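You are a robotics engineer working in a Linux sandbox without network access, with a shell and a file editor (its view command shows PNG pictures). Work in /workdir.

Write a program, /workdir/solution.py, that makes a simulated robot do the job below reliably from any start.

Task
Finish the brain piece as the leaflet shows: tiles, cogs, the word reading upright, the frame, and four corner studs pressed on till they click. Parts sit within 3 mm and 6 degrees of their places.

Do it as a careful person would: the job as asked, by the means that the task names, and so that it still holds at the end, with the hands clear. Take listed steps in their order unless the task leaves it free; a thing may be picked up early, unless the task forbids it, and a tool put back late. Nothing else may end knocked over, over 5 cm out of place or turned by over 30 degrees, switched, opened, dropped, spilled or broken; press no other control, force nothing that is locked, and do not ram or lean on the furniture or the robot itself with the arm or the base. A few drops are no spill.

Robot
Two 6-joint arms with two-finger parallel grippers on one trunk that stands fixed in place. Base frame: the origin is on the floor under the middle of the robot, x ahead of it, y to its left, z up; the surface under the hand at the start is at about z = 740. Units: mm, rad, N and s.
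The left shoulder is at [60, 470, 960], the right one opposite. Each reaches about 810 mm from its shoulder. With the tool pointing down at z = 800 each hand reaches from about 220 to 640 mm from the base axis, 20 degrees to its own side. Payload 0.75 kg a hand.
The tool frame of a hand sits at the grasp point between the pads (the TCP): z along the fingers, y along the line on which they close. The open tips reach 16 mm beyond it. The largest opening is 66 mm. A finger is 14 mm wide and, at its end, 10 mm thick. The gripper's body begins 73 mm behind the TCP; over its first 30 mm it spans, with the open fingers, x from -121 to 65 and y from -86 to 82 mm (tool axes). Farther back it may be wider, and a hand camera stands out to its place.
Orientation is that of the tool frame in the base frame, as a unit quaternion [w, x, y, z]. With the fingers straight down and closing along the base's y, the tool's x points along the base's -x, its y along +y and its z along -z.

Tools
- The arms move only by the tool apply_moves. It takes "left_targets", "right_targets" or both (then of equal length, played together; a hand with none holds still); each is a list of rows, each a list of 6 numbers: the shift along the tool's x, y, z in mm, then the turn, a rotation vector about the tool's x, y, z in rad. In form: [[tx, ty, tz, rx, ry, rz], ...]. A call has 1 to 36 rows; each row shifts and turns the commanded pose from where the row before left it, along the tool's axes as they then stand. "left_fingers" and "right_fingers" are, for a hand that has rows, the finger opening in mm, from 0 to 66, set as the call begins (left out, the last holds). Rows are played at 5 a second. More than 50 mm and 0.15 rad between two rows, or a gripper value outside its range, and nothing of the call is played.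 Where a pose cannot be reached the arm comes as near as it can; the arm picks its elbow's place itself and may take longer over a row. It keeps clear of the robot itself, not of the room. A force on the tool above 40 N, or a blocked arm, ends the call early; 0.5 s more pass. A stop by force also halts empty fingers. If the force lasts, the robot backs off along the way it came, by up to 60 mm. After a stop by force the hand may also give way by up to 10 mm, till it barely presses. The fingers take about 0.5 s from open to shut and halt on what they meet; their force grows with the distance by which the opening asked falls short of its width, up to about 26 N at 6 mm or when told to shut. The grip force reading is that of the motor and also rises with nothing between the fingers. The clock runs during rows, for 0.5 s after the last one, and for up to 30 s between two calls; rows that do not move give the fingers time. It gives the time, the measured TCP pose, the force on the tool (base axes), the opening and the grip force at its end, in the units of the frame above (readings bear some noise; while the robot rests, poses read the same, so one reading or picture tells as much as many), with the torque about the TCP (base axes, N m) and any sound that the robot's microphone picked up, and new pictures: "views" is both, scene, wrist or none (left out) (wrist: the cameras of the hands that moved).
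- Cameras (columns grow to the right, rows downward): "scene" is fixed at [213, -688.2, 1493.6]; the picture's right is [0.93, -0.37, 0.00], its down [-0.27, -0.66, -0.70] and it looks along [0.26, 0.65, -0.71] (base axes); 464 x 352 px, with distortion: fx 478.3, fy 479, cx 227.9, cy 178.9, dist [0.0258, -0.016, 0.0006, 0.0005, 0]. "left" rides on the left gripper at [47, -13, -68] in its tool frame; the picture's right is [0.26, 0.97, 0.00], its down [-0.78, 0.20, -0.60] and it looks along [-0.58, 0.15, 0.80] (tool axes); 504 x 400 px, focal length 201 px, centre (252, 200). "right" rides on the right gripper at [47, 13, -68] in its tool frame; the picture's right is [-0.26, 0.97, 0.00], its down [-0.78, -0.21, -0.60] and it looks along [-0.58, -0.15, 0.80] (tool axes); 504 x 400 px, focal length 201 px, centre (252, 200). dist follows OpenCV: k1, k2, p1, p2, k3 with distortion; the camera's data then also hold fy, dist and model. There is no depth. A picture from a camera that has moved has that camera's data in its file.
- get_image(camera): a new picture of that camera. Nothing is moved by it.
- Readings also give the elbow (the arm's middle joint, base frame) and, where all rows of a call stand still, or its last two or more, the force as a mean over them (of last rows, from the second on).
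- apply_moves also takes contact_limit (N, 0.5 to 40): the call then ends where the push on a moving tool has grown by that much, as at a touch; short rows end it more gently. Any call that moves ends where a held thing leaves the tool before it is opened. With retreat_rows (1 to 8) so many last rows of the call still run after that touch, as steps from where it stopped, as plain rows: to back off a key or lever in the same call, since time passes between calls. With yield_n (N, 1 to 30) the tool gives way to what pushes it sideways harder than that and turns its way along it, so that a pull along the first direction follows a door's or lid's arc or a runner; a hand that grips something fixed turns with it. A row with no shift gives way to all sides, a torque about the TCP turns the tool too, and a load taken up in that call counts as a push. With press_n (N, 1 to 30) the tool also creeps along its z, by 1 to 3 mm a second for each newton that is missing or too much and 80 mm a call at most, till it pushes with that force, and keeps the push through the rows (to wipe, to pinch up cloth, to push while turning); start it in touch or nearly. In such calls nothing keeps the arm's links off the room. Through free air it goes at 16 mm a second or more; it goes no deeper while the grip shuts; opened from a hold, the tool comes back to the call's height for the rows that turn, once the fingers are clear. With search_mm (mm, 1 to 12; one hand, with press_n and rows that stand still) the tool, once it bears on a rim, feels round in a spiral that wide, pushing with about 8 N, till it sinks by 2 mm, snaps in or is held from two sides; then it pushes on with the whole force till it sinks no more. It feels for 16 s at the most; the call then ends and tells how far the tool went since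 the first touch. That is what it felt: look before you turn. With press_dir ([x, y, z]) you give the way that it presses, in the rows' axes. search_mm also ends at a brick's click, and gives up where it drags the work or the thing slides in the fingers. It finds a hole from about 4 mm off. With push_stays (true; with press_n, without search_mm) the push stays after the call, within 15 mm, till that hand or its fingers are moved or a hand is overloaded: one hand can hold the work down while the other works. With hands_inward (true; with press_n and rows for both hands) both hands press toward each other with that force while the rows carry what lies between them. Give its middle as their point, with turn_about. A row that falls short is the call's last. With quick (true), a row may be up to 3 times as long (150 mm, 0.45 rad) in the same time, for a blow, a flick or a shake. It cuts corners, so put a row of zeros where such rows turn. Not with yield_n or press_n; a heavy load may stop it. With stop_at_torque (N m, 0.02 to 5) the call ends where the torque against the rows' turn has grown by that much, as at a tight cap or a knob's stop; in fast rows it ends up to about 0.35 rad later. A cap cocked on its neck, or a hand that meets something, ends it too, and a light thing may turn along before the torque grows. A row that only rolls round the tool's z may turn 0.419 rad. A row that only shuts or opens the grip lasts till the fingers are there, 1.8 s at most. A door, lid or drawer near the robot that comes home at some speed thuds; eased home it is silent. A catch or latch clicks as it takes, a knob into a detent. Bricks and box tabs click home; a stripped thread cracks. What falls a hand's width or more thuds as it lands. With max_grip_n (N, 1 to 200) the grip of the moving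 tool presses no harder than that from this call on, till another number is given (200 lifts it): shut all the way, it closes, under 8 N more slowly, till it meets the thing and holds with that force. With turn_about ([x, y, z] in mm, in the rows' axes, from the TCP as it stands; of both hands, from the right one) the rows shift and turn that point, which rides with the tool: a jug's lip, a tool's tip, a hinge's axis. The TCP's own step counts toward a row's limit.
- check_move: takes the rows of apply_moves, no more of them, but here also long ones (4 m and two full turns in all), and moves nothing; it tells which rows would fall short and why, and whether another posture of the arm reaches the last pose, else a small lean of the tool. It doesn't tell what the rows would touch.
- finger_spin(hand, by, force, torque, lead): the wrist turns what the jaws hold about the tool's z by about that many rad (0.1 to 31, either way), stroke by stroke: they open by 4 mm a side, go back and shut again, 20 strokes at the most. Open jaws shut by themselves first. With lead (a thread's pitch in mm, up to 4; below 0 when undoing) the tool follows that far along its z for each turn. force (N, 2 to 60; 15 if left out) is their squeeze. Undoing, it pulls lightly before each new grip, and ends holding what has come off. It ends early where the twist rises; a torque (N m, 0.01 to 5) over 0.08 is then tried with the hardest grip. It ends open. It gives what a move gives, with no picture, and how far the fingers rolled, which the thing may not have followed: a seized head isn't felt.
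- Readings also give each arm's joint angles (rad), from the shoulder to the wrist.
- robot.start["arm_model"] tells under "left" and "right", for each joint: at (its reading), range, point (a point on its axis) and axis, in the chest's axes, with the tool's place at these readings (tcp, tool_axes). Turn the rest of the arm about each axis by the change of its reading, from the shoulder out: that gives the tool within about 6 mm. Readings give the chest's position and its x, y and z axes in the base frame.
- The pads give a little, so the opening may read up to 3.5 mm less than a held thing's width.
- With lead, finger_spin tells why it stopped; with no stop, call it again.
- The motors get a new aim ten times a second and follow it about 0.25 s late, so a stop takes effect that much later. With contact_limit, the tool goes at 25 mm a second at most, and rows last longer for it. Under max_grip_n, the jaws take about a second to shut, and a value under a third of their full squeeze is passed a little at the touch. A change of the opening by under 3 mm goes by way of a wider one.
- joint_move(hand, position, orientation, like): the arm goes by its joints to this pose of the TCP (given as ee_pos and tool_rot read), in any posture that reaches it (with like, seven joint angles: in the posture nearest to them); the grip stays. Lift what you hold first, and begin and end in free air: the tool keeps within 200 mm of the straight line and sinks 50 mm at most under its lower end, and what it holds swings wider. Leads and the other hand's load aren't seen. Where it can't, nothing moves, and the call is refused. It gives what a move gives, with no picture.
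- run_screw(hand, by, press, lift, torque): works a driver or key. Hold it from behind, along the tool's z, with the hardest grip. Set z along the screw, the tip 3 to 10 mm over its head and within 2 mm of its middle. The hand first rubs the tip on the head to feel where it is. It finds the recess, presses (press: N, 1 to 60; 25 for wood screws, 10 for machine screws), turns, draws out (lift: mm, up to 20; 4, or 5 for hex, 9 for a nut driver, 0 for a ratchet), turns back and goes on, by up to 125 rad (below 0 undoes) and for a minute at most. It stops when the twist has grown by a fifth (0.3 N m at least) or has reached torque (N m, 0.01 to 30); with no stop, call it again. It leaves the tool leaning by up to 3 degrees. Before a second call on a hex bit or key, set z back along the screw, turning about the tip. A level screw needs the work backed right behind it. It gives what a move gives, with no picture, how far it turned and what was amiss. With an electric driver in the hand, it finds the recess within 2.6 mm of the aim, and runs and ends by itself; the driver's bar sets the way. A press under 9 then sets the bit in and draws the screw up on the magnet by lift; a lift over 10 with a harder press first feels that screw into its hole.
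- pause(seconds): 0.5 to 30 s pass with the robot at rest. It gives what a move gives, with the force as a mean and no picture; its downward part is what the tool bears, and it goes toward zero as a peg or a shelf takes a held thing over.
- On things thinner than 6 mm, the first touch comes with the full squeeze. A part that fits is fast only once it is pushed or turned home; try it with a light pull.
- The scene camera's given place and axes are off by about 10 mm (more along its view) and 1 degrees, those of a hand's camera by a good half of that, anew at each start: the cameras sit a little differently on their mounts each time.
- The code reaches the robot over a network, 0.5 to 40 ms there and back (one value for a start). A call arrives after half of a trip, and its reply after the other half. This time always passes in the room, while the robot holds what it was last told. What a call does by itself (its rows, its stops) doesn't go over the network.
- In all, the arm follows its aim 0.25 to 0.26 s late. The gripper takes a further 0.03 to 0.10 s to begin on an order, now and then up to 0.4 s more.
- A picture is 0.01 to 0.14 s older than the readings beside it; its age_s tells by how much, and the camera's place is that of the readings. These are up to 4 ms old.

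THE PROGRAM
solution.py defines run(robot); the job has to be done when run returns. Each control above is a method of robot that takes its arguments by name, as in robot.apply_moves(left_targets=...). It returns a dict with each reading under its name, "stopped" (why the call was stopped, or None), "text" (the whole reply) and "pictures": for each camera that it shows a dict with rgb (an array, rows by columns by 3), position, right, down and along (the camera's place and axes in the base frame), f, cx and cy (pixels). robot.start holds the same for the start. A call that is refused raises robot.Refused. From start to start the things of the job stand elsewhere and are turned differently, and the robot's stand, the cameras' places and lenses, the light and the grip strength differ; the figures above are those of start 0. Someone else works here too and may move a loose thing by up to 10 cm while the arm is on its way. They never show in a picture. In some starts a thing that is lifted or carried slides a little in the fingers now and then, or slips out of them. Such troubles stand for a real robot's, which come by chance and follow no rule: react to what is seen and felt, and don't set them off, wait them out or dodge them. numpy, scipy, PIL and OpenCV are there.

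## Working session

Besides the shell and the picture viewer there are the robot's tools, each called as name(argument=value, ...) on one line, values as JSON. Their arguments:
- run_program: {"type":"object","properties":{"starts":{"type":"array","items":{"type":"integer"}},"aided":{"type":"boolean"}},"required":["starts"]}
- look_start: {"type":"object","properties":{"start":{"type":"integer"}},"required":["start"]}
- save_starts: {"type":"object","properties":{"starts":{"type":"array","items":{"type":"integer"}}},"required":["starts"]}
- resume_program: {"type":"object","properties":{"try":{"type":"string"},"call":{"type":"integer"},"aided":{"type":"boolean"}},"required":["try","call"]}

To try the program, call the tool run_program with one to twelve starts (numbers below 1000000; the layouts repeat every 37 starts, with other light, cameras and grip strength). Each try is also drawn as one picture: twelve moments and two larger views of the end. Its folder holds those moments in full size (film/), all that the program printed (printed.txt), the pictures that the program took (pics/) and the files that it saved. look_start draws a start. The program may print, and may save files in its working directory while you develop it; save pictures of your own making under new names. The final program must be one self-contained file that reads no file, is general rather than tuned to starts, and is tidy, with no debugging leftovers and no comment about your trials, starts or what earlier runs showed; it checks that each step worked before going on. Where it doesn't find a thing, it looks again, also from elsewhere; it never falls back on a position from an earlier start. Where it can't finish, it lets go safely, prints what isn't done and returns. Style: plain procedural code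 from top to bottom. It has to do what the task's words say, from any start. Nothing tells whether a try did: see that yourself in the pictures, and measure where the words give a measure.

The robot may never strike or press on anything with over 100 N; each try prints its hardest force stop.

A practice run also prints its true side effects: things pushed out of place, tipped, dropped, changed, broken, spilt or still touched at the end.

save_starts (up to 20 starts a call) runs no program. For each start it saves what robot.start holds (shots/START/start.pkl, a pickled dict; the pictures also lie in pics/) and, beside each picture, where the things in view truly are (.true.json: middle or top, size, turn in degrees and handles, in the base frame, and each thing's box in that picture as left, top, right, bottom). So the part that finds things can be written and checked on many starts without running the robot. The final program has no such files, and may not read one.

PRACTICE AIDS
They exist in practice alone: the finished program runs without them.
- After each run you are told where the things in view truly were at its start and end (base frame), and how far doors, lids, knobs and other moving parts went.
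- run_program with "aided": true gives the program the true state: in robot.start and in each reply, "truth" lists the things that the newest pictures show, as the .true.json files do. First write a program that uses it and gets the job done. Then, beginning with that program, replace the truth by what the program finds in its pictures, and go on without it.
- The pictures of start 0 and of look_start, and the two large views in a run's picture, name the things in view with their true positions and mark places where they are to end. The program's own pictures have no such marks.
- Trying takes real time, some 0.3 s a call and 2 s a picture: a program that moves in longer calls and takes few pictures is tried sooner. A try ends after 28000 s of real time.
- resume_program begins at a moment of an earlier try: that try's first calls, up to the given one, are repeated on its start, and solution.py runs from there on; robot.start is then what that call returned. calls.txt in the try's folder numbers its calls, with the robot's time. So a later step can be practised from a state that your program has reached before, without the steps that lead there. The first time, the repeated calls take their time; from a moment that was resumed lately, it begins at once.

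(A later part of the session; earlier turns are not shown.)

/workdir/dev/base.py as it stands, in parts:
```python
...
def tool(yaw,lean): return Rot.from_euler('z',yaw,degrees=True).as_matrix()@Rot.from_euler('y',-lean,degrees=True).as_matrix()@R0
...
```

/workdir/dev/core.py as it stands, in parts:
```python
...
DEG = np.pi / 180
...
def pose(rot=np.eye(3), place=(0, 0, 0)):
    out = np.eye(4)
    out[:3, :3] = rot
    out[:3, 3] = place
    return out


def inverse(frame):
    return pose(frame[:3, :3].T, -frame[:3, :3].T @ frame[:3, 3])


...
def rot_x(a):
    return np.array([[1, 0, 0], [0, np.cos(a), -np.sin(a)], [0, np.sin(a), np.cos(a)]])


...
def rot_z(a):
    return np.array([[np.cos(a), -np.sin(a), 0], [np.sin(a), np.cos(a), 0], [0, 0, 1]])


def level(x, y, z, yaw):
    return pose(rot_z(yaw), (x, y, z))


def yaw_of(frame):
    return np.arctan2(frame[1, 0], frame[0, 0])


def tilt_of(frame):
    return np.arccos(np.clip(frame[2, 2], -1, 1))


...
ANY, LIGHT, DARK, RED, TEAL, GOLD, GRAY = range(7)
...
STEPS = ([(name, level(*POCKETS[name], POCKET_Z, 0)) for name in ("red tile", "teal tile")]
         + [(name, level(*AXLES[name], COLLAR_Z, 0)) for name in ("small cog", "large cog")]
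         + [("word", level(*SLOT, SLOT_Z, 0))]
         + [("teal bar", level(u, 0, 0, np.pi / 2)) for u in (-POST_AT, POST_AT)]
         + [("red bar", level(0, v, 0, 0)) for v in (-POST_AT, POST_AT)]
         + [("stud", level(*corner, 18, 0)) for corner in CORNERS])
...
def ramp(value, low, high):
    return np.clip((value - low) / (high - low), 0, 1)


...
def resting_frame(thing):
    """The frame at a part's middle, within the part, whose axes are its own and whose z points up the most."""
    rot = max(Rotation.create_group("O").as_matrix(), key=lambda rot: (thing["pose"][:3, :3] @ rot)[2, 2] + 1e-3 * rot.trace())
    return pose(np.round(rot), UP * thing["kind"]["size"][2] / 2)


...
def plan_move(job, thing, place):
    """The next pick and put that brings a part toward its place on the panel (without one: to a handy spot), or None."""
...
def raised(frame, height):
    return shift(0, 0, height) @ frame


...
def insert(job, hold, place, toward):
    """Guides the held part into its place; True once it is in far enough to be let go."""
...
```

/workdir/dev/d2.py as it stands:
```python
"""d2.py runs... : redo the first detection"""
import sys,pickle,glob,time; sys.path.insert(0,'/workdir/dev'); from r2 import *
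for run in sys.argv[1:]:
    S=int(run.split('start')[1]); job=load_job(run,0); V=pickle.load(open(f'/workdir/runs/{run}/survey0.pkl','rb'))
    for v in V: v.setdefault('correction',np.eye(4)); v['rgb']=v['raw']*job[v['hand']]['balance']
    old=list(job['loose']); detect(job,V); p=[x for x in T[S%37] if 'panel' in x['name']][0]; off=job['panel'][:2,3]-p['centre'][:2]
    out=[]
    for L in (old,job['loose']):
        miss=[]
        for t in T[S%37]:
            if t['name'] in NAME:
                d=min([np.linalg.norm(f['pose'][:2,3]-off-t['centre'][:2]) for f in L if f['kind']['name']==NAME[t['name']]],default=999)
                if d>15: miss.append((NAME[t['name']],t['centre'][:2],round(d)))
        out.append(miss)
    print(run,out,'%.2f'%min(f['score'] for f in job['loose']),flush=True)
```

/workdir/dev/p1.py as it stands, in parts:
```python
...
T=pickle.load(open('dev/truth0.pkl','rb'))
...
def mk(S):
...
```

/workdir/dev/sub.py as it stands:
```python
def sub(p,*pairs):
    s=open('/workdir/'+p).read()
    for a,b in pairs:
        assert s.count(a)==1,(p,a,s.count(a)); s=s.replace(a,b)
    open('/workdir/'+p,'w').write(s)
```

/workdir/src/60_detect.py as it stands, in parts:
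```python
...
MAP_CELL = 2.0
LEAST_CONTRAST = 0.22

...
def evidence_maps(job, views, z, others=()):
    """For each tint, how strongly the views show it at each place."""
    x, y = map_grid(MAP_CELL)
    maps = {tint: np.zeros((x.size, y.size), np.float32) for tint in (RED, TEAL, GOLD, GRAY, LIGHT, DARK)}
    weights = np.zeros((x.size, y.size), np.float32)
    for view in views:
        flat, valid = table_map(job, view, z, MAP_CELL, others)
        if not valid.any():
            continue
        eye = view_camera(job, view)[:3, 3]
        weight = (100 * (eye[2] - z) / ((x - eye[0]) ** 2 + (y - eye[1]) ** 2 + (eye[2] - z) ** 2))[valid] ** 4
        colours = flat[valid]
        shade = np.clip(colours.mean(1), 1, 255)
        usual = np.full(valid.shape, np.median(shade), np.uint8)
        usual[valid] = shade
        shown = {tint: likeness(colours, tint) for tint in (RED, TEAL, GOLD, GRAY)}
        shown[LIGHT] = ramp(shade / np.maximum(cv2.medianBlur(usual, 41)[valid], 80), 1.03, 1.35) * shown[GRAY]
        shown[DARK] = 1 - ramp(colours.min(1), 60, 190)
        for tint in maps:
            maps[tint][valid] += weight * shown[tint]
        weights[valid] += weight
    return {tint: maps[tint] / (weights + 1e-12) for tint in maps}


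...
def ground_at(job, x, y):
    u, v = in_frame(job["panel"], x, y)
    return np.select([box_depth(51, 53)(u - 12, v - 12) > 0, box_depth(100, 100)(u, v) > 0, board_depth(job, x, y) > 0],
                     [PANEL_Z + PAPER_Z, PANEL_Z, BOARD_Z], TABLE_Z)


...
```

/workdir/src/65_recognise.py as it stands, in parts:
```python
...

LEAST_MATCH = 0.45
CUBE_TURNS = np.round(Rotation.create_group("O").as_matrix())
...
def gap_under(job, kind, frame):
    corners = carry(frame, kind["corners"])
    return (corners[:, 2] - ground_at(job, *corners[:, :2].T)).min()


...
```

View /workdir/dev/a.png

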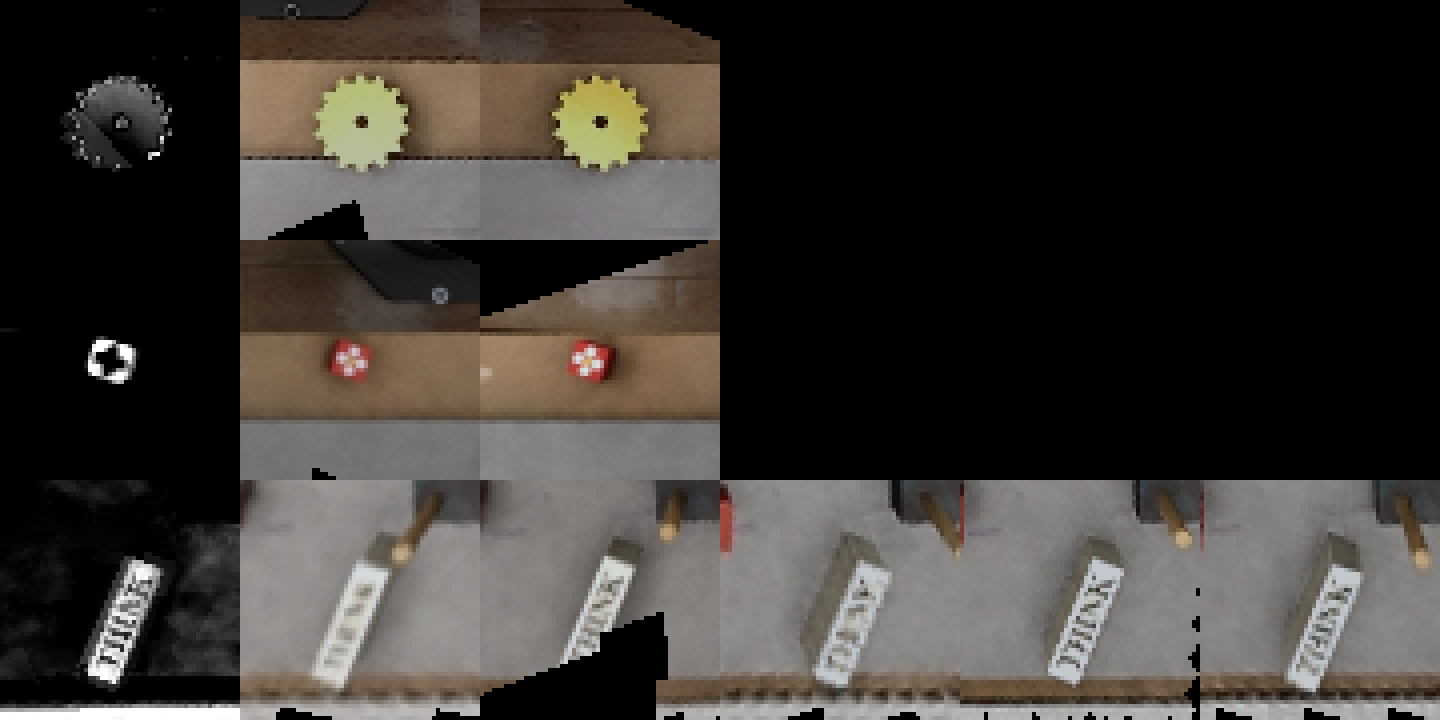

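```bash
cd /workdir; cat runs/01[689]*/notes.txt | grep ' inspect ' | sed 's/.*inspect //' | python -c "
import sys,re,collections
S=collections.defaultdict(list)
for l in sys.stdin:
    m=re.match(r'(.*) (True|False) ([\d.]+)',l); S[m[1]].append(float(m[3]))
for k,v in S.items(): print(k,len(v),[x for x in sorted(v) if x<0.72][:40])
"; cat runs/01[689]*/notes.txt | grep ' check ' | awk '{print $3}' | sort -n | head -30 | tr '\n' ' '; echo; cat runs/01[689]*/notes.txt | grep ' hover ' | awk '{print $3}' | sort -n | head -50 | tr '\n' ' '
```

```text
red tile 42 [0.0, 0.19, 0.68]
teal tile 52 [0.0, 0.11, 0.66]
small cog 38 [0.01]
large cog 36 [0.7, 0.7]
word 52 [0.29, 0.35, 0.35, 0.37, 0.39, 0.44, 0.62, 0.66, 0.7, 0.7, 0.71]
teal bar 105 [0.08, 0.22, 0.25, 0.26, 0.27, 0.58, 0.63, 0.64, 0.7, 0.71]
red bar 88 [0.02, 0.18, 0.3, 0.31, 0.32, 0.58]
stud 211 [0.0, 0.0, 0.0, 0.02, 0.02, 0.02, 0.03, 0.03, 0.03, 0.03, 0.03, 0.03, 0.04, 0.04, 0.04, 0.05, 0.05, 0.06, 0.1, 0.1, 0.26, 0.36, 0.53, 0.55, 0.56, 0.56, 0.56, 0.57, 0.59, 0.59, 0.59, 0.59, 0.6, 0.6, 0.6, 0.61, 0.61, 0.62, 0.62, 0.62]
0.44 0.49 0.51 0.52 0.56 0.56 0.57 0.57 0.58 0.58 0.59 0.60 0.60 0.60 0.61 0.61 0.62 0.62 0.63 0.63 0.63 0.64 0.64 0.64 0.64 0.64 0.64 0.64 0.65 0.65 
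0.00 0.00 0.00 0.00 0.00 0.01 0.02 0.02 0.44 0.45 0.48 0.49 0.51 0.51 0.52 0.52 0.52 0.52 0.53 0.53 0.53 0.54 0.54 0.55 0.55 0.56 0.56 0.57 0.57 0.57 0.58 0.58 0.58 0.58 0.58 0.58 0.59 0.59 0.59 0.59 0.59 0.59 0.59 0.59 0.59 0.59 0.60 0.60 0.60 0.60 
```

```bash
cd /workdir; cat > /tmp/e3.py <<'E'
import sys; sys.path.insert(0,'/workdir/dev')
from sub import sub
sub('src/60_detect.py',('LEAST_CONTRAST = 0.22','LEAST_CONTRAST = 0.14'),
 ('''        shown[LIGHT] = ramp(''','''        red, green, blue = colours.T + 6
        sheen = ramp(1 - blue / green, 0.16, 0.26) * ramp(green / red, 0.86, 0.95) * ramp(green, 135, 165)
        shown[GOLD] = np.maximum(shown[GOLD], sheen)
        shown[LIGHT] = ramp('''))
sub('src/65_recognise.py',('LEAST_MATCH = 0.45','LEAST_MATCH = 0.48'))
E
python /tmp/e3.py; dev/build.sh; cat > dev/fz.py <<'E'
import sys,traceback; args=sys.argv[1:]; sys.argv=sys.argv[:1]; sys.path.insert(0,'dev')
from p1 import *
rng=np.random.default_rng(int(args[0])); t0=time.time()
while time.time()-t0<float(args[1]):
    S=int(rng.integers(37)); job=mk(S); k=int(rng.integers(13))
    for name,g in STEPS[:k]:
        th=[t for t in job['loose'] if t['kind']['name']==name][0]; job['loose']=[t for t in job['loose'] if t is not th]; th['pose']=job['panel']@g; job['placed'].append(th)
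    name,g=STEPS[k]; th=[t for t in job['loose'] if t['kind']['name']==name][0]; kind=th['kind']; job['setbacks']=int(rng.integers(3))
    rots=CUBE_TURNS if kind['size'][0]<30 else [rot_x(a*np.pi/2) for a in (0,0,1,2,3)] if 'cog' not in name else [np.eye(3)]
    R=rot_z(rng.uniform(0,7))@rots[rng.integers(len(rots))]; where='near'
    xy=th['pose'][:2,3]+rng.uniform(-30,30,2)
    if rng.random()<0.35: xy=job['panel'][:2,3]+rng.uniform(-100,100,2); where='panel'
    f=pose(R,[*xy,800]); f=raised(f,-gap_under(job,kind,f)); th['pose']=f; s=''; t1=time.time()
    try:
        for n in range(6):
            pl=plan_move(job,th,g)
            if not pl: s+=' FAIL'; break
            th['pose']=pl['put']@inverse(pl['grasp']); s+=' '+pl['hand'][0]+'R'*pl['rough']
            if pl['final']: s+=' ok'; break
            r=resting_frame(th); f=th['pose']@r; th['pose']=level(*f[:2,3],ground_at(job,*f[:2,3])+(abs(r[:3,:3]).T@th['kind']['size'])[2]/2,yaw_of(f))@inverse(r); s+='>%d'%round(tilt_of(th['pose'])/DEG)
    except Exception: traceback.print_exc()
    print(S,name,where,xy.round(),'tilt',round(tilt_of(pose(R))/DEG),s,'%.0fs'%(time.time()-t1),flush=True)
E
(python dev/fz.py 1 280 > /tmp/fz1.txt 2>&1 &) ; python dev/d2.py $(ls runs | grep '^018') 2>&1 | cut -c1-100 | tr '\n' ';'; python dev/fz.py 2 220 > /tmp/fz2.txt 2>&1; sleep 20; cat /tmp/fz1.txt /tmp/fz2.txt | grep -c ok;  cat /tmp/fz1.txt /tmp/fz2.txt | grep -v ' ok' | head -60
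```

```text
018_start10 [[], []] 0.42;018_start11 [[], []] 0.58;018_start13 [[], []] 0.62;018_start14 [[], []] 0.66;018_start17 [[], []] 0.62;018_start18 [[], []] 0.33;018_start20 [[], []] 0.65;018_start30 [[], []] 0.71;018_start35 [[], []] 0.52;018_start4 [[('word', [381.0, -133.0], 356)], []] 0.67;018_start6 [[], []] 0.41;018_start8 [[], []] 0.66;21
17 teal bar near [504. 443.] tilt 90  l>90 l>90 l>90 l>90 l>90 l>90 164s
7 red bar near [ 563. -273.] tilt 90  r>90 r>90 r>90 r>90 r>90 r>90 159s
```

run_program(starts=[27,29,33,34,36,37,38,40,42,46,49,65], aided=true)

```text
start 27: the program ran to its end; ended at 940 s after 587 calls; force stops 0; side effects: none; picture: runs/020_start27/film.png
truly, at the start (base frame, mm): mounted brain panel middle [452.0, -100.0, 764.0], turned -90.0 degrees; teal flower tile middle [618.0, 35.0, 754.0], turned -85.0 degrees; red flower tile middle [560.0, -399.0, 754.0], turned 62.0 degrees; large cog middle [538.0, 121.0, 750.0], turned 158.0 degrees; small cog middle [501.0, -387.0, 750.0], turned 145.0 degrees; word block middle [497.0, -228.0, 753.0], turned -9.0 degrees; teal frame bar middle [304.0, 155.0, 749.0], turned 92.0 degrees; red frame bar middle [472.0, -324.0, 755.0], turned -179.0 degrees; teal frame bar middle [576.0, 243.0, 755.0], turned 43.0 degrees; red frame bar middle [615.0, -345.0, 755.0], turned -90.0 degrees; corner stud middle [357.0, 84.0, 754.0], turned 56.0 degrees; corner stud middle [433.0, 70.0, 754.0], turned -92.0 degrees; corner stud middle [303.0, -41.0, 748.0], turned -102.0 degrees; corner stud middle [439.0, -256.0, 754.0], turned -10.0 degrees; gray project board middle [492.0, -100.0, 743.0], turned -90.0 degrees
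truly, at the end (base frame, mm): mounted brain panel middle [460.0, -107.0, 764.0], turned -90.0 degrees; teal flower tile middle [502.0, -144.0, 761.0], turned 0.0 degrees; red flower tile middle [436.0, -147.0, 761.0], turned 90.0 degrees; large cog middle [413.0, -61.0, 765.0], turned 167.0 degrees; small cog middle [456.0, -52.0, 765.0], turned -175.0 degrees; word block middle [402.0, -129.0, 758.0], turned -89.0 degrees; teal frame bar middle [459.0, -19.0, 765.0], turned -180.0 degrees; red frame bar middle [372.0, -107.0, 765.0], turned -90.0 degrees; teal frame bar middle [460.0, -196.0, 765.0], turned -180.0 degrees; red frame bar middle [548.0, -107.0, 765.0], turned -90.0 degrees; corner stud middle [548.0, -195.0, 782.0], turned 25.0 degrees; corner stud middle [548.0, -19.0, 782.0], turned -107.0 degrees; corner stud middle [372.0, -19.0, 782.0], turned -102.0 degrees; corner stud middle [372.0, -195.0, 782.0], turned 36.0 degrees; gray project board middle [493.0, -101.0, 743.0], turned -90.0 degrees

start 29: the program ran to its end; ended at 1009 s after 608 calls; force stops 0; side effects: none; picture: runs/020_start29/film.png
truly, at the start (base frame, mm): mounted brain panel middle [391.0, 0.0, 764.0], turned 94.0 degrees; teal flower tile middle [621.0, 345.0, 754.0], turned -116.0 degrees; red flower tile middle [313.0, -221.0, 748.0], turned -59.0 degrees; large cog middle [575.0, 277.0, 750.0], turned -139.0 degrees; small cog middle [493.0, -137.0, 750.0], turned -169.0 degrees; word block middle [607.0, 124.0, 753.0], turned 8.0 degrees; teal frame bar middle [472.0, 345.0, 755.0], turned 0.0 degrees; red frame bar middle [455.0, -284.0, 755.0], turned -28.0 degrees; teal frame bar middle [455.0, 444.0, 755.0], turned -151.0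 degrees; red frame bar middle [619.0, -293.0, 755.0], turned 85.0 degrees; corner stud middle [325.0, 187.0, 751.0], turned -128.0 degrees; corner stud middle [477.0, 268.0, 754.0], turned 85.0 degrees; corner stud middle [580.0, 28.0, 754.0], turned 14.0 degrees; corner stud middle [352.0, -177.0, 754.0], turned -123.0 degrees; gray project board middle [492.0, 50.0, 743.0], turned -90.0 degrees; brain piece leaflet middle [762.0, 50.0, 873.0], turned -90.0 degrees
truly, at the end (base frame, mm): mounted brain panel middle [390.0, 0.0, 764.0], turned 94.0 degrees; teal flower tile middle [345.0, 35.0, 761.0], turned -176.0 degrees; red flower tile middle [411.0, 42.0, 761.0], turned 3.0 degrees; large cog middle [440.0, -45.0, 765.0], turned -148.0 degrees; small cog middle [398.0, -55.0, 765.0], turned -150.0 degrees; word block middle [447.0, 26.0, 758.0], turned 93.0 degrees; teal frame bar middle [396.0, -89.0, 765.0], turned -176.0 degrees; red frame bar middle [478.0, 6.0, 765.0], turned 94.0 degrees; teal frame bar middle [384.0, 88.0, 765.0], turned -176.0 degrees; red frame bar middle [303.0, -7.0, 765.0], turned 94.0 degrees; corner stud middle [297.0, 82.0, 782.0], turned -173.0 degrees; corner stud middle [484.0, -83.0, 782.0], turned 3.0 degrees; corner stud middle [308.0, -94.0, 782.0], turned -88.0 degrees; red t-shirt middle [462.0, -700.0, 742.0]

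start 33: the program ran to its end; ended at 1673 s after 768 calls; force stops 0; side effects: none; picture: runs/020_start33/film.png
truly, at the start (base frame, mm): mounted brain panel middle [402.0, 0.0, 764.0], turned -90.0 degrees; teal flower tile middle [470.0, 173.0, 754.0], turned -92.0 degrees; red flower tile middle [531.0, 111.0, 754.0], turned 100.0 degrees; large cog middle [482.0, 422.0, 744.0], turned -163.0 degrees; small cog middle [361.0, -224.0, 750.0], turned 68.0 degrees; word block middle [580.0, -184.0, 753.0], turned 97.0 degrees; teal frame bar middle [545.0, 280.0, 755.0], turned -169.0 degrees; red frame bar middle [507.0, -245.0, 755.0], turned -90.0 degrees; teal frame bar middle [422.0, 350.0, 755.0], turned 0.0 degrees; red frame bar middle [610.0, -315.0, 754.0], turned -130.0 degrees; corner stud middle [267.0, 205.0, 748.0], turned -129.0 degrees; corner stud middle [541.0, -92.0, 754.0], turned -31.0 degrees; corner stud middle [332.0, -305.0, 754.0], turned 172.0 degrees; corner stud middle [440.0, -250.0, 754.0], turned -70.0 degrees; gray project board middle [442.0, 0.0, 743.0], turned -90.0 degrees
truly, at the end (base frame, mm): mounted brain panel middle [410.0, 2.0, 764.0], turned -91.0 degrees; red flower tile middle [386.0, -38.0, 761.0], turned 89.0 degrees; large cog middle [364.0, 50.0, 765.0], turned -134.0 degrees; small cog middle [407.0, 57.0, 765.0], turned 88.0 degrees; word block middle [352.0, -20.0, 758.0], turned -91.0 degrees; teal frame bar middle [412.0, 90.0, 765.0], turned -1.0 degrees; red frame bar middle [321.0, 4.0, 765.0], turned -91.0 degrees; teal frame bar middle [409.0, -87.0, 765.0], turned 179.0 degrees; red frame bar middle [448.0, -288.0, 758.0], turned -150.0 degrees; corner stud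 middle [267.0, 205.0, 748.0], turned -129.0 degrees; corner stud middle [541.0, -92.0, 754.0], turned -31.0 degrees; corner stud middle [332.0, -305.0, 754.0], turned 172.0 degrees; corner stud middle [440.0, -250.0, 754.0], turned -70.0 degrees; red t-shirt middle [412.0, -750.0, 742.0]
The right arm was stopped: stopped in row 9 (right hand): the held thing left the tool; the commanded pose is now the measured one
The right arm was stopped: stopped in row 6 (right hand): the held thing left the tool; the commanded pose is now the measured one
Not done: red bar
Not done: stud
Not done: stud
Not done: stud
Not done: stud

start 34: the program ran to its end; ended at 985 s after 531 calls; force stops 0; side effects: none; picture: runs/020_start34/film.png
truly, at the start (base frame, mm): mounted brain panel middle [452.0, -50.0, 764.0], turned -90.0 degrees; teal flower tile middle [572.0, 257.0, 754.0], turned -153.0 degrees; red flower tile middle [443.0, -210.0, 754.0], turned 110.0 degrees; large cog middle [369.0, 228.0, 750.0], turned -152.0 degrees; small cog middle [488.0, -261.0, 750.0], turned -103.0 degrees; word block middle [577.0, 94.0, 753.0], turned -176.0 degrees; teal frame bar middle [522.0, 395.0, 749.0], turned -171.0 degrees; red frame bar middle [554.0, -285.0, 755.0], turned -99.0 degrees; teal frame bar middle [472.0, 300.0, 755.0], turned 0.0 degrees; red frame bar middle [615.0, -295.0, 755.0], turned -90.0 degrees; corner stud middle [417.0, 154.0, 754.0], turned 175.0 degrees; corner stud middle [313.0, 67.0, 748.0], turned 87.0 degrees; corner stud middle [295.0, -301.0, 748.0], turned 58.0 degrees; corner stud middle [612.0, -154.0, 754.0], turned -99.0 degrees; gray project board middle [492.0, -50.0, 743.0], turned -90.0 degrees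; brain piece leaflet middle [762.0, -50.0, 873.0], turned -90.0 degrees
truly, at the end (base frame, mm): mounted brain panel middle [423.0, -81.0, 764.0], turned -90.0 degrees; teal flower tile middle [572.0, 257.0, 754.0], turned -154.0 degrees; red flower tile middle [421.0, -193.0, 754.0], turned -120.0 degrees; large cog middle [369.0, 228.0, 750.0], turned -152.0 degrees; small cog middle [488.0, -261.0, 750.0], turned -104.0 degrees; word block middle [577.0, 94.0, 753.0], turned -176.0 degrees; teal frame bar middle [522.0, 395.0, 749.0], turned -171.0 degrees; red frame bar middle [554.0, -285.0, 755.0], turned -99.0 degrees; teal frame bar middle [472.0, 300.0, 755.0], turned 0.0 degrees; red frame bar middle [615.0, -295.0, 755.0], turned -90.0 degrees; corner stud middle [417.0, 154.0, 754.0], turned 175.0 degrees; corner stud middle [313.0, 67.0, 748.0], turned 87.0 degrees; corner stud middle [295.0, -301.0, 748.0], turned 58.0 degrees; corner stud middle [612.0, -154.0, 754.0], turned -99.0 degrees
Not done: red tile
Not done: teal tile
Not done: small cog
Not done: large cog
Not done: word
Not done: teal bar
Not done: teal bar
Not done: red bar
Not done: red bar
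Not done: stud
Not done: stud
Not done: stud
Not done: stud

start 36: the program ran to its end; ended at 894 s after 559 calls; force stops 0; side effects: none; picture: runs/020_start36/film.png
truly, at the start (base frame, mm): mounted brain panel middle [402.0, 0.0, 764.0], turned -90.0 degrees; teal flower tile middle [535.0, 177.0, 754.0], turned 162.0 degrees; red flower tile middle [396.0, -288.0, 754.0], turned 178.0 degrees; large cog middle [287.0, 173.0, 750.0], turned -108.0 degrees; small cog middle [417.0, 131.0, 750.0], turned -100.0 degrees; word block middle [548.0, 63.0, 753.0], turned -74.0 degrees; teal frame bar middle [603.0, 260.0, 755.0], turned -170.0 degrees; red frame bar middle [507.0, -245.0, 755.0], turned -90.0 degrees; teal frame bar middle [357.0, 404.0, 754.0], turned 132.0 degrees; red frame bar middle [549.0, -258.0, 755.0], turned -87.0 degrees; corner stud middle [316.0, -142.0, 754.0], turned -138.0 degrees; corner stud middle [475.0, 244.0, 754.0], turned -100.0 degrees; corner stud middle [672.0, -253.0, 748.0], turned -39.0 degrees; corner stud middle [363.0, -178.0, 754.0], turned -77.0 degrees; gray project board middle [442.0, 0.0, 743.0], turned -90.0 degrees
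truly, at the end (base frame, mm): mounted brain panel middle [409.0, -1.0, 764.0], turned -88.0 degrees; teal flower tile middle [453.0, -37.0, 761.0], turned 92.0 degrees; red flower tile middle [387.0, -43.0, 761.0], turned -88.0 degrees; large cog middle [361.0, 44.0, 765.0], turned -75.0 degrees; small cog middle [404.0, 53.0, 765.0], turned -88.0 degrees; word block middle [352.0, -25.0, 758.0], turned -87.0 degrees; teal frame bar middle [407.0, 87.0, 765.0], turned 2.0 degrees; red frame bar middle [321.0, -4.0, 765.0], turned -88.0 degrees; teal frame bar middle [412.0, -90.0, 765.0], turned 2.0 degrees; red frame bar middle [497.0, 1.0, 765.0], turned -88.0 degrees; corner stud middle [495.0, 90.0, 782.0], turned -121.0 degrees; corner stud middle [319.0, 84.0, 782.0], turned -127.0 degrees; corner stud middle [500.0, -86.0, 782.0], turned -109.0 degrees; corner stud middle [324.0, -92.0, 782.0], turned -72.0 degrees; red t-shirt middle [412.0, -750.0, 742.0]

start 37: the program ran to its end; ended at 1207 s after 749 calls; force stops 0; side effects: none; picture: runs/020_start37/film.png
truly, at the start (base frame, mm): mounted brain panel middle [452.0, -50.0, 764.0], turned -90.0 degrees; teal flower tile middle [419.0, 92.0, 754.0], turned -106.0 degrees; red flower tile middle [669.0, -358.0, 749.0], turned 90.0 degrees; large cog middle [470.0, 154.0, 750.0], turned -178.0 degrees; small cog middle [333.0, -280.0, 750.0], turned -97.0 degrees; word block middle [302.0, 85.0, 747.0], turned -69.0 degrees; teal frame bar middle [460.0, 253.0, 755.0], turned -175.0 degrees; red frame bar middle [557.0, -295.0, 755.0], turned -90.0 degrees; teal frame bar middle [537.0, 362.0, 753.0], turned -164.0 degrees; red frame bar middle [405.0, -208.0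, 755.0], turned 0.0 degrees; corner stud middle [324.0, 211.0, 751.0], turned 76.0 degrees; corner stud middle [608.0, 229.0, 754.0], turned -93.0 degrees; corner stud middle [505.0, -355.0, 754.0], turned 163.0 degrees; corner stud middle [432.0, -320.0, 754.0], turned 38.0 degrees; gray project board middle [492.0, -50.0, 743.0], turned -90.0 degrees
truly, at the end (base frame, mm): mounted brain panel middle [460.0, -48.0, 764.0], turned -89.0 degrees; teal flower tile middle [503.0, -84.0, 761.0], turned -179.0 degrees; red flower tile middle [437.0, -88.0, 761.0], turned 1.0 degrees; word block middle [402.0, -70.0, 758.0], turned -89.0 degrees; teal frame bar middle [458.0, 41.0, 765.0], turned -179.0 degrees; red frame bar middle [548.0, -46.0, 765.0], turned -90.0 degrees; teal frame bar middle [460.0, -136.0, 765.0], turned 0.0 degrees; red frame bar middle [371.0, -48.0, 765.0], turned 91.0 degrees; corner stud middle [371.0, 40.0, 782.0], turned 27.0 degrees; corner stud middle [547.0, 41.0, 782.0], turned -111.0 degrees; corner stud middle [548.0, -135.0, 782.0], turned 178.0 degrees; corner stud middle [372.0, -136.0, 782.0], turned 68.0 degrees

start 38: the program ran to its end; ended at 1003 s after 592 calls; force stops 0; side effects: none; picture: runs/020_start38/film.png
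truly, at the start (base frame, mm): mounted brain panel middle [452.0, -50.0, 764.0], turned -90.0 degrees; teal flower tile middle [312.0, -54.0, 748.0], turned 111.0 degrees; red flower tile middle [320.0, -94.0, 751.0], turned 156.0 degrees; large cog middle [306.0, 147.0, 744.0], turned -84.0 degrees; small cog middle [691.0, -332.0, 744.0], turned 103.0 degrees; word block middle [443.0, -206.0, 753.0], turned -127.0 degrees; teal frame bar middle [513.0, 186.0, 755.0], turned -135.0 degrees; red frame bar middle [404.0, -372.0, 755.0], turned 163.0 degrees; teal frame bar middle [414.0, 385.0, 749.0], turned 180.0 degrees; red frame bar middle [611.0, -311.0, 755.0], turned 85.0 degrees; corner stud middle [323.0, 230.0, 751.0], turned -120.0 degrees; corner stud middle [301.0, 52.0, 748.0], turned 173.0 degrees; corner stud middle [506.0, -246.0, 754.0], turned -105.0 degrees; corner stud middle [614.0, -162.0, 754.0], turned 142.0 degrees; gray project board middle [492.0, -50.0, 743.0], turned -90.0 degrees
truly, at the end (base frame, mm): mounted brain panel middle [460.0, -49.0, 764.0], turned -90.0 degrees; teal flower tile middle [503.0, -87.0, 761.0], turned 90.0 degrees; red flower tile middle [437.0, -89.0, 761.0], turned -90.0 degrees; large cog middle [413.0, -2.0, 765.0], turned -95.0 degrees; small cog middle [456.0, 6.0, 765.0], turned 128.0 degrees; word block middle [402.0, -71.0, 758.0], turned -90.0 degrees; teal frame bar middle [460.0, 39.0, 765.0], turned 0.0 degrees; red frame bar middle [372.0, -49.0, 765.0], turned -90.0 degrees; teal frame bar middle [460.0, -137.0, 765.0], turned 0.0 degrees; red frame bar middle [548.0, -49.0, 765.0], turned 90.0 degrees; corner stud middle [548.0, -137.0, 782.0], turned 149.0 degrees; corner stud middle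 [372.0, 39.0, 782.0], turned -170.0 degrees; corner stud middle [372.0, -137.0, 782.0], turned -29.0 degrees; corner stud middle [548.0, 39.0, 782.0], turned 157.0 degrees

start 40: the program ran to its end; ended at 1124 s after 695 calls; force stops 0; side effects: none; picture: runs/020_start40/film.png
truly, at the start (base frame, mm): mounted brain panel middle [462.0, -8.0, 764.0], turned 164.0 degrees; teal flower tile middle [474.0, 437.0, 754.0], turned 146.0 degrees; red flower tile middle [549.0, -205.0, 754.0], turned 6.0 degrees; large cog middle [363.0, 227.0, 750.0], turned 142.0 degrees; small cog middle [392.0, -171.0, 750.0], turned 123.0 degrees; word block middle [721.0, -243.0, 747.0], turned 132.0 degrees; teal frame bar middle [535.0, 305.0, 755.0], turned -174.0 degrees; red frame bar middle [419.0, -254.0, 755.0], turned -10.0 degrees; teal frame bar middle [477.0, 376.0, 755.0], turned -169.0 degrees; red frame bar middle [615.0, -195.0, 755.0], turned -90.0 degrees; corner stud middle [626.0, 224.0, 754.0], turned 75.0 degrees; corner stud middle [541.0, 483.0, 749.0], turned -165.0 degrees; corner stud middle [298.0, 69.0, 748.0], turned 45.0 degrees; corner stud middle [622.0, -57.0, 754.0], turned 127.0 degrees; gray project board middle [492.0, 50.0, 743.0], turned -90.0 degrees; brain piece leaflet middle [762.0, 50.0, 873.0], turned -90.0 degrees
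truly, at the end (base frame, mm): mounted brain panel middle [466.0, -7.0, 764.0], turned 165.0 degrees; teal flower tile middle [418.0, -38.0, 761.0], turned 164.0 degrees; red flower tile middle [433.0, 26.0, 761.0], turned 75.0 degrees; large cog middle [523.0, 25.0, 765.0], turned 122.0 degrees; small cog middle [520.0, -18.0, 765.0], turned 121.0 degrees; word block middle [460.0, 54.0, 758.0], turned 165.0 degrees; teal frame bar middle [550.0, -31.0, 765.0], turned 75.0 degrees; red frame bar middle [442.0, -92.0, 765.0], turned -16.0 degrees; teal frame bar middle [381.0, 17.0, 765.0], turned 75.0 degrees; red frame bar middle [489.0, 78.0, 765.0], turned -16.0 degrees; corner stud middle [404.0, 101.0, 782.0], turned 75.0 degrees; corner stud middle [358.0, -68.0, 782.0], turned 102.0 degrees; corner stud middle [527.0, -115.0, 782.0], turned 0.0 degrees; red t-shirt middle [462.0, -700.0, 742.0]

start 42: the program ran to its end; ended at 1322 s after 636 calls; force stops 0; side effects: none; picture: runs/020_start42/film.png
truly, at the start (base frame, mm): mounted brain panel middle [452.0, -50.0, 764.0], turned -90.0 degrees; teal flower tile middle [575.0, 71.0, 754.0], turned -78.0 degrees; red flower tile middle [497.0, -258.0, 754.0], turned 142.0 degrees; large cog middle [343.0, 279.0, 750.0], turned -143.0 degrees; small cog middle [299.0, -51.0, 744.0], turned 1.0 degrees; word block middle [516.0, 123.0, 753.0], turned -7.0 degrees; teal frame bar middle [506.0, 245.0, 755.0], turned -4.0 degrees; red frame bar middle [557.0, -295.0, 755.0], turned -90.0 degrees; teal frame bar middle [540.0, 322.0, 755.0], turned -177.0 degrees; red frame bar middle [615.0, -295.0, 755.0], turned -90.0 degrees; corner stud middle [431.0, -183.0, 754.0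], turned -61.0 degrees; corner stud middle [435.0, 156.0, 754.0], turned -46.0 degrees; corner stud middle [325.0, -260.0, 751.0], turned 60.0 degrees; corner stud middle [456.0, -250.0, 754.0], turned 84.0 degrees; gray project board middle [492.0, -50.0, 743.0], turned -90.0 degrees
truly, at the end (base frame, mm): mounted brain panel middle [458.0, -51.0, 764.0], turned -91.0 degrees; teal flower tile middle [500.0, -89.0, 761.0], turned -91.0 degrees; red flower tile middle [434.0, -91.0, 761.0], turned 179.0 degrees; large cog middle [411.0, -4.0, 765.0], turned -148.0 degrees; small cog middle [455.0, 4.0, 765.0], turned 15.0 degrees; word block middle [400.0, -72.0, 758.0], turned -91.0 degrees; teal frame bar middle [459.0, 37.0, 765.0], turned -1.0 degrees; red frame bar middle [544.0, -349.0, 755.0], turned -90.0 degrees; teal frame bar middle [457.0, -139.0, 765.0], turned -1.0 degrees; red frame bar middle [370.0, -50.0, 765.0], turned -91.0 degrees; corner stud middle [431.0, -183.0, 754.0], turned -61.0 degrees; corner stud middle [435.0, 156.0, 754.0], turned -46.0 degrees; corner stud middle [325.0, -260.0, 751.0], turned 60.0 degrees; corner stud middle [456.0, -250.0, 754.0], turned 84.0 degrees
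Not done: red bar
Not done: stud
Not done: stud
Not done: stud
Not done: stud

start 46: the program ran to its end; ended at 1170 s after 768 calls; force stops 0; side effects: none; picture: runs/020_start46/film.png
truly, at the start (base frame, mm): mounted brain panel middle [452.0, 0.0, 764.0], turned -90.0 degrees; teal flower tile middle [461.0, 447.0, 748.0], turned 133.0 degrees; red flower tile middle [340.0, -131.0, 754.0], turned -87.0 degrees; large cog middle [535.0, 144.0, 750.0], turned -155.0 degrees; small cog middle [397.0, -180.0, 750.0], turned -94.0 degrees; word block middle [307.0, 107.0, 748.0], turned -99.0 degrees; teal frame bar middle [489.0, 280.0, 755.0], turned 176.0 degrees; red frame bar middle [529.0, -286.0, 755.0], turned -90.0 degrees; teal frame bar middle [443.0, 369.0, 755.0], turned -168.0 degrees; red frame bar middle [615.0, -245.0, 755.0], turned -90.0 degrees; corner stud middle [605.0, 110.0, 754.0], turned 19.0 degrees; corner stud middle [312.0, 171.0, 748.0], turned 81.0 degrees; corner stud middle [356.0, -303.0, 754.0], turned 38.0 degrees; corner stud middle [295.0, -218.0, 748.0], turned -144.0 degrees; gray project board middle [492.0, 0.0, 743.0], turned -90.0 degrees
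truly, at the end (base frame, mm): mounted brain panel middle [471.0, -3.0, 764.0], turned -92.0 degrees; teal flower tile middle [512.0, -42.0, 761.0], turned 88.0 degrees; red flower tile middle [446.0, -42.0, 761.0], turned -2.0 degrees; large cog middle [425.0, 45.0, 765.0], turned -145.0 degrees; word block middle [412.0, -23.0, 758.0], turned -92.0 degrees; teal frame bar middle [474.0, 85.0, 765.0], turned -2.0 degrees; red frame bar middle [382.0, 1.0, 765.0], turned -92.0 degrees; teal frame bar middle [467.0, -91.0, 765.0], turned -2.0 degrees; red frame bar middle [559.0, -6.0, 765.0], turned -92.0 degrees; corner stud middle [562.0, 82.0, 782.0], turned 32.0 degrees; corner stud middle [386.0, 88.0, 782.0], turned 51.0 degrees; corner stud middle [380.0, -88.0, 782.0], turned -115.0 degrees

start 49: the program ran to its end; ended at 1014 s after 667 calls; force stops 0; side effects: none; picture: runs/020_start49/film.png
truly, at the start (base frame, mm): mounted brain panel middle [402.0, 0.0, 764.0], turned -90.0 degrees; teal flower tile middle [590.0, 106.0, 754.0], turned 122.0 degrees; red flower tile middle [363.0, -177.0, 754.0], turned 168.0 degrees; large cog middle [444.0, 164.0, 750.0], turned -163.0 degrees; small cog middle [583.0, -43.0, 750.0], turned 103.0 degrees; word block middle [382.0, -241.0, 753.0], turned -78.0 degrees; teal frame bar middle [474.0, 409.0, 752.0], turned 6.0 degrees; red frame bar middle [507.0, -245.0, 755.0], turned -90.0 degrees; teal frame bar middle [505.0, 287.0, 755.0], turned -23.0 degrees; red frame bar middle [565.0, -245.0, 755.0], turned -90.0 degrees; corner stud middle [357.0, 135.0, 754.0], turned -146.0 degrees; corner stud middle [259.0, 3.0, 748.0], turned -88.0 degrees; corner stud middle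 [306.0, -152.0, 754.0], turned -71.0 degrees; corner stud middle [297.0, -220.0, 754.0], turned -145.0 degrees; gray project board middle [442.0, 0.0, 743.0], turned -90.0 degrees; brain piece leaflet middle [712.0, 0.0, 873.0], turned -90.0 degrees
truly, at the end (base frame, mm): mounted brain panel middle [406.0, 5.0, 764.0], turned -89.0 degrees; teal flower tile middle [449.0, -32.0, 761.0], turned 91.0 degrees; red flower tile middle [383.0, -35.0, 761.0], turned -179.0 degrees; large cog middle [359.0, 51.0, 765.0], turned -162.0 degrees; small cog middle [402.0, 61.0, 765.0], turned 124.0 degrees; word block middle [349.0, -17.0, 758.0], turned -89.0 degrees; teal frame bar middle [406.0, -83.0, 765.0], turned -179.0 degrees; red frame bar middle [318.0, 5.0, 765.0], turned -89.0 degrees; teal frame bar middle [405.0, 94.0, 765.0], turned -179.0 degrees; red frame bar middle [495.0, 6.0, 765.0], turned -89.0 degrees; corner stud middle [317.0, 92.0, 782.0], turned -147.0 degrees; corner stud middle [493.0, 94.0, 782.0], turned -105.0 degrees; corner stud middle [319.0, -84.0, 782.0], turned -71.0 degrees; red t-shirt middle [412.0, -750.0, 742.0]

start 65: the program ran to its end; ended at 1054 s after 647 calls; force stops 0; side effects: none; picture: runs/020_start65/film.png
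truly, at the start (base frame, mm): mounted brain panel middle [452.0, 50.0, 764.0], turned -90.0 degrees; teal flower tile middle [637.0, 303.0, 754.0], turned -46.0 degrees; red flower tile middle [303.0, 46.0, 748.0], turned 158.0 degrees; large cog middle [615.0, 223.0, 750.0], turned 176.0 degrees; small cog middle [358.0, -168.0, 750.0], turned -175.0 degrees; word block middle [593.0, 118.0, 753.0], turned 80.0 degrees; teal frame bar middle [455.0, 260.0, 755.0], turned 169.0 degrees; red frame bar middle [398.0, -243.0, 755.0], turned -176.0 degrees; teal frame bar middle [404.0, 490.0, 749.0], turned -4.0 degrees; red frame bar middle [615.0, -195.0, 755.0], turned -90.0 degrees; corner stud middle [474.0, 386.0, 754.0], turned 4.0 degrees; corner stud middle [301.0, 215.0, 748.0], turned 80.0 degrees; corner stud middle [573.0, -166.0, 754.0], turned 156.0 degrees; corner stud middle [541.0, -112.0, 754.0], turned 97.0 degrees; gray project board middle [492.0, 50.0, 743.0], turned -90.0 degrees
truly, at the end (base frame, mm): mounted brain panel middle [456.0, 51.0, 764.0], turned -89.0 degrees; teal flower tile middle [499.0, 14.0, 761.0], turned -89.0 degrees; red flower tile middle [434.0, 11.0, 761.0], turned 91.0 degrees; word block middle [399.0, 29.0, 758.0], turned -90.0 degrees; red frame bar middle [368.0, 50.0, 765.0], turned -89.0 degrees; teal frame bar middle [457.0, -37.0, 765.0], turned -179.0 degrees; red frame bar middle [545.0, 53.0, 765.0], turned -90.0 degrees; corner stud middle [545.0, -36.0, 782.0], turned 93.0 degrees; corner stud middle [369.0, -38.0, 782.0], turned -128.0 degrees; red t-shirt middle [462.0, -700.0, 742.0]
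```

```bash
cd /workdir; cat > dev/sum.sh <<'E'
#!/bin/bash
for d in /workdir/runs/$1_start*; do echo "== ${d##*start}: $(grep END $d/notes.txt | cut -d'[' -f1) | $(grep 'STEP\|STOPPED\|SETBACK\|FALLEN\|NO PLAN\|STALLED\|regripped\|pop\|REFUSED\|OUT OF\|MAKE\|PEEK\|ROLL' $d/notes.txt | sed 's/|[0-9]*|[0-9]* */:/; s/SETBACK /S/; s/STOPPED.*left the tool.*/SLIP/; s/STOPPED.*/STOP/' | cut -c1-24 | awk '/STEP/{s=$2; next} {printf "%s%s; ", (s==t?"":"["s"]"), $0; t=s}' | cut -c1-420)"; done
E
chmod +x dev/sum.sh; dev/sum.sh 020; f(){ awk -F'|' -v a=$2 -v b=$3 '$1>=a && $1<=b' runs/020_start$1/notes.txt | grep -v '    lower\|    feel\|travel' | cut -c1-170; echo; }; f 34 0 110
```

```text
== 27: 587|940|1225 END 13  | [5]276:PEEK True; 
== 29: 608|1010|1270 END 13  | [4]189:STALLED; [6]287:S1; 289:S2; [8]409:STALLED; 412:S1; 
== 33: 768|1673|2143 END 8  | [8]378:SLIP; 378:FALLEN [ 550.89 -312; 378:S1; 381:S2; 587:SLIP; 587:FALLEN [ 456.   -303; 
== 34: 531|985|1260 END 0  | 45:PEEK False; 46:PEEK False; 53:S1; 68:STALLED; 118:PEEK False; 119:PEEK False; 126:S2; 143:PEEK False; 144:PEEK False; 151:S3; 186:STALLED; 238:PEEK False; 239:PEEK False; 246:S4; 280:PEEK False; 281:PEEK False; 289:S5; 303:PEEK False; 304:PEEK False; 313:S6; 329:PEEK False; 330:PEEK False; 340:S7; 355:PEEK False; 356:PEEK False; 366:S8; 382:PEEK False; 383:PEEK False; 394:S9; 408:PEEK False; 409:PEEK False; 419:S1
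== 36: 559|894|1224 END 13  | 
== 37: 749|1207|1563 END 13  | [5]398:S1; [8]590:STALLED; 
== 38: 592|1003|1287 END 13  | [5]205:S1; 207:S2; 
== 40: 695|1124|1470 END 13  | [1]94:S1; [4]231:STALLED; [8]495:S1; 
== 42: 636|1322|1537 END 8  | [2]144:STALLED; [7]371:S1; [8]438:S1; 458:S2; 478:S3; 498:S4; 518:S5; 538:S6; 558:S7; 578:S8; 598:S9; 618:S10; 
== 46: 768|1170|1617 END 13  | [1]151:STALLED; 185:S1; [10]669:STALLED; 672:S1; 
== 49: 667|1014|1367 END 13  | [7]432:S1; 
== 65: 647|1054|1334 END 13  | [6]293:STALLED; [12]613:S1; 
1|3|3 ASTRAY left [-11.41  38.47   5.39  15.93  -0.46 -15.58]
3|7|6 ASTRAY right [  3.98  39.23   6.45 -11.16  -1.33  12.89]
20|56|82 ASTRAY right [ 0.96 28.17 -7.96  1.82  8.37  0.46]
24|74|126 KEYS left 8
25|80|132 ASTRAY right [  2.97  -6.61  10.71  -1.37 -10.95  -0.76]
26|83|135 ASTRAY right [ 0.58 -2.62 -2.41 -1.5   3.33 -0.95]
27|86|137 ASTRAY right [-0.52 -6.85  3.19  4.7  -2.45 -2.01]
28|90|140 ASTRAY right [ 4.35 20.09  1.1   2.58  0.15  2.4 ]
28|90|148 KEYS right 8
28|90|191 SURVEY True [450.41 -48.15] -89.46906255001156 [('teal bar', '0.94', 466, 302), ('teal bar', '0.90', 514, 396), ('red bar', '0.88', 556, -282), ('red bar', '0.7
28|90|191 STEP 0 red tile
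31|110|205   inspect red tile True 0.90 [ 443.04 -208.09  755.2 ] tilt 0 yaw 21 False
31|110|206   plan right final True gap 5 rough False tip 0 lean 0 0 reach 468 532 [426.75 -85.27 778.1 ]
32|113|210   hover 0.95 n 90 [ 0.19  0.03 -0.38] [ 0.3  -0.32  0.38]
33|115|212   hover 0.88 n 90 [ 0.34  0.08 -0.37] [ 0.13 -0.5  -0.3 ]
42|122|218   closed w 16.2 of 17.0 [ 1.37 -0.84  1.59] 27.3
43|124|221   held 0.91 n 56 w 16.2 [ 0.12 -0.89 -0.13] [-0.46 -0.17 -0.92]
44|129|227   held 0.95 n 56 w 16.2 [ 0.22 -0.11  0.03] [ 0.04  0.02 -0.19]
44|129|229   panel slid? 0.27 -> 0.28
44|129|229   panel 0.27 n 177 [ 2.14  0.73 -1.75] [0.3  0.17 0.06] [452.79 -47.23]
45|132|235   panel slid? 0.21 -> 0.27
45|132|235   panel 0.21 n 213 [ 1.27 -0.17  0.37] [ 0.77  0.07 -0.06] [452.66 -48.21]
45|132|235   PEEK False
46|135|240   panel slid? 0.27 -> 0.34
46|135|240   panel 0.27 n 234 [ 2.08  0.56 -1.25] [-0.17  0.24 -0.  ] [452.29 -47.3 ]
46|135|240   PEEK False
48|143|248   held 0.95 n 56 w 16.2 [-0.02 -0.07 -0.1 ] [-0.06  0.01  0.04]
53|149|254   SETBACK 1
55|154|262   inspect red tile True 0.85 [ 429.92 -200.19  754.85] tilt 90 yaw -60 False
55|154|274   plan right final False gap 2.5 rough False tip 0 lean 0 0 reach 458 444 [ 425.03 -217.75  769.7 ]
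56|164|281   hover 0.82 n 90 [-0.05  0.67 -1.33] [-0.3  -0.21 -1.26]
57|166|282   hover 0.78 n 90 [ 0.02 -0.26  0.72] [ 0.26 -0.06 -0.11]
68|174|294   STALLED
70|176|296   closed w 15.9 of 17.0 [1.44 1.22 2.94] 27.1
71|178|298 ASTRAY right [ 0.75  2.5  12.05  2.78 -1.89  0.41]
71|178|298   held 0.82 n 56 w 15.9 [-0.11  0.12  0.2 ] [-0.13 -0.24 -1.67]
73|186|306   held 0.80 n 56 w 15.9 [0.24 0.02 0.03] [ 0.04  0.12 -0.11]
83|200|320   inspect red tile True 0.86 [ 419.14 -214.01  755.19] tilt 90 yaw 61 False
83|200|322   plan right final False gap 5 rough False tip 0 lean 40 30 reach 404 544 [ 427.1  -207.17  768.83]
84|206|327   hover 0.84 n 90 [0.9  0.02 0.36] [ 0.24  0.18 -0.32]
85|207|329   hover 0.86 n 90 [ 0.23 -0.17 -0.38] [0.11 0.13 0.24]
93|214|336   closed w 16.0 of 17.0 [ 0.33  0.65 -0.69] 26.9
94|216|339   held 0.65 n 44 w 16.0 [-0.1  -1.84  0.26] [-1.08 -0.28 -0.29]
95|222|345   held 0.94 n 44 w 16.0 [ 0.12  0.77 -0.14] [0.24 0.02 0.05]
104|235|358   inspect red tile True 0.89 [ 424.46 -211.41  755.39] tilt 0 yaw -29 False
104|235|358   plan right final True gap 5 rough False tip 0 lean 0 0 reach 450 532 [426.75 -85.27 778.1 ]
105|238|361   hover 0.92 n 90 [ 0.09  0.1  -0.41] [ 0.37  0.38 -0.66]
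106|239|363   hover 0.94 n 90 [ 0.22  0.19 -0.12] [0.53 0.06 0.1 ]
```

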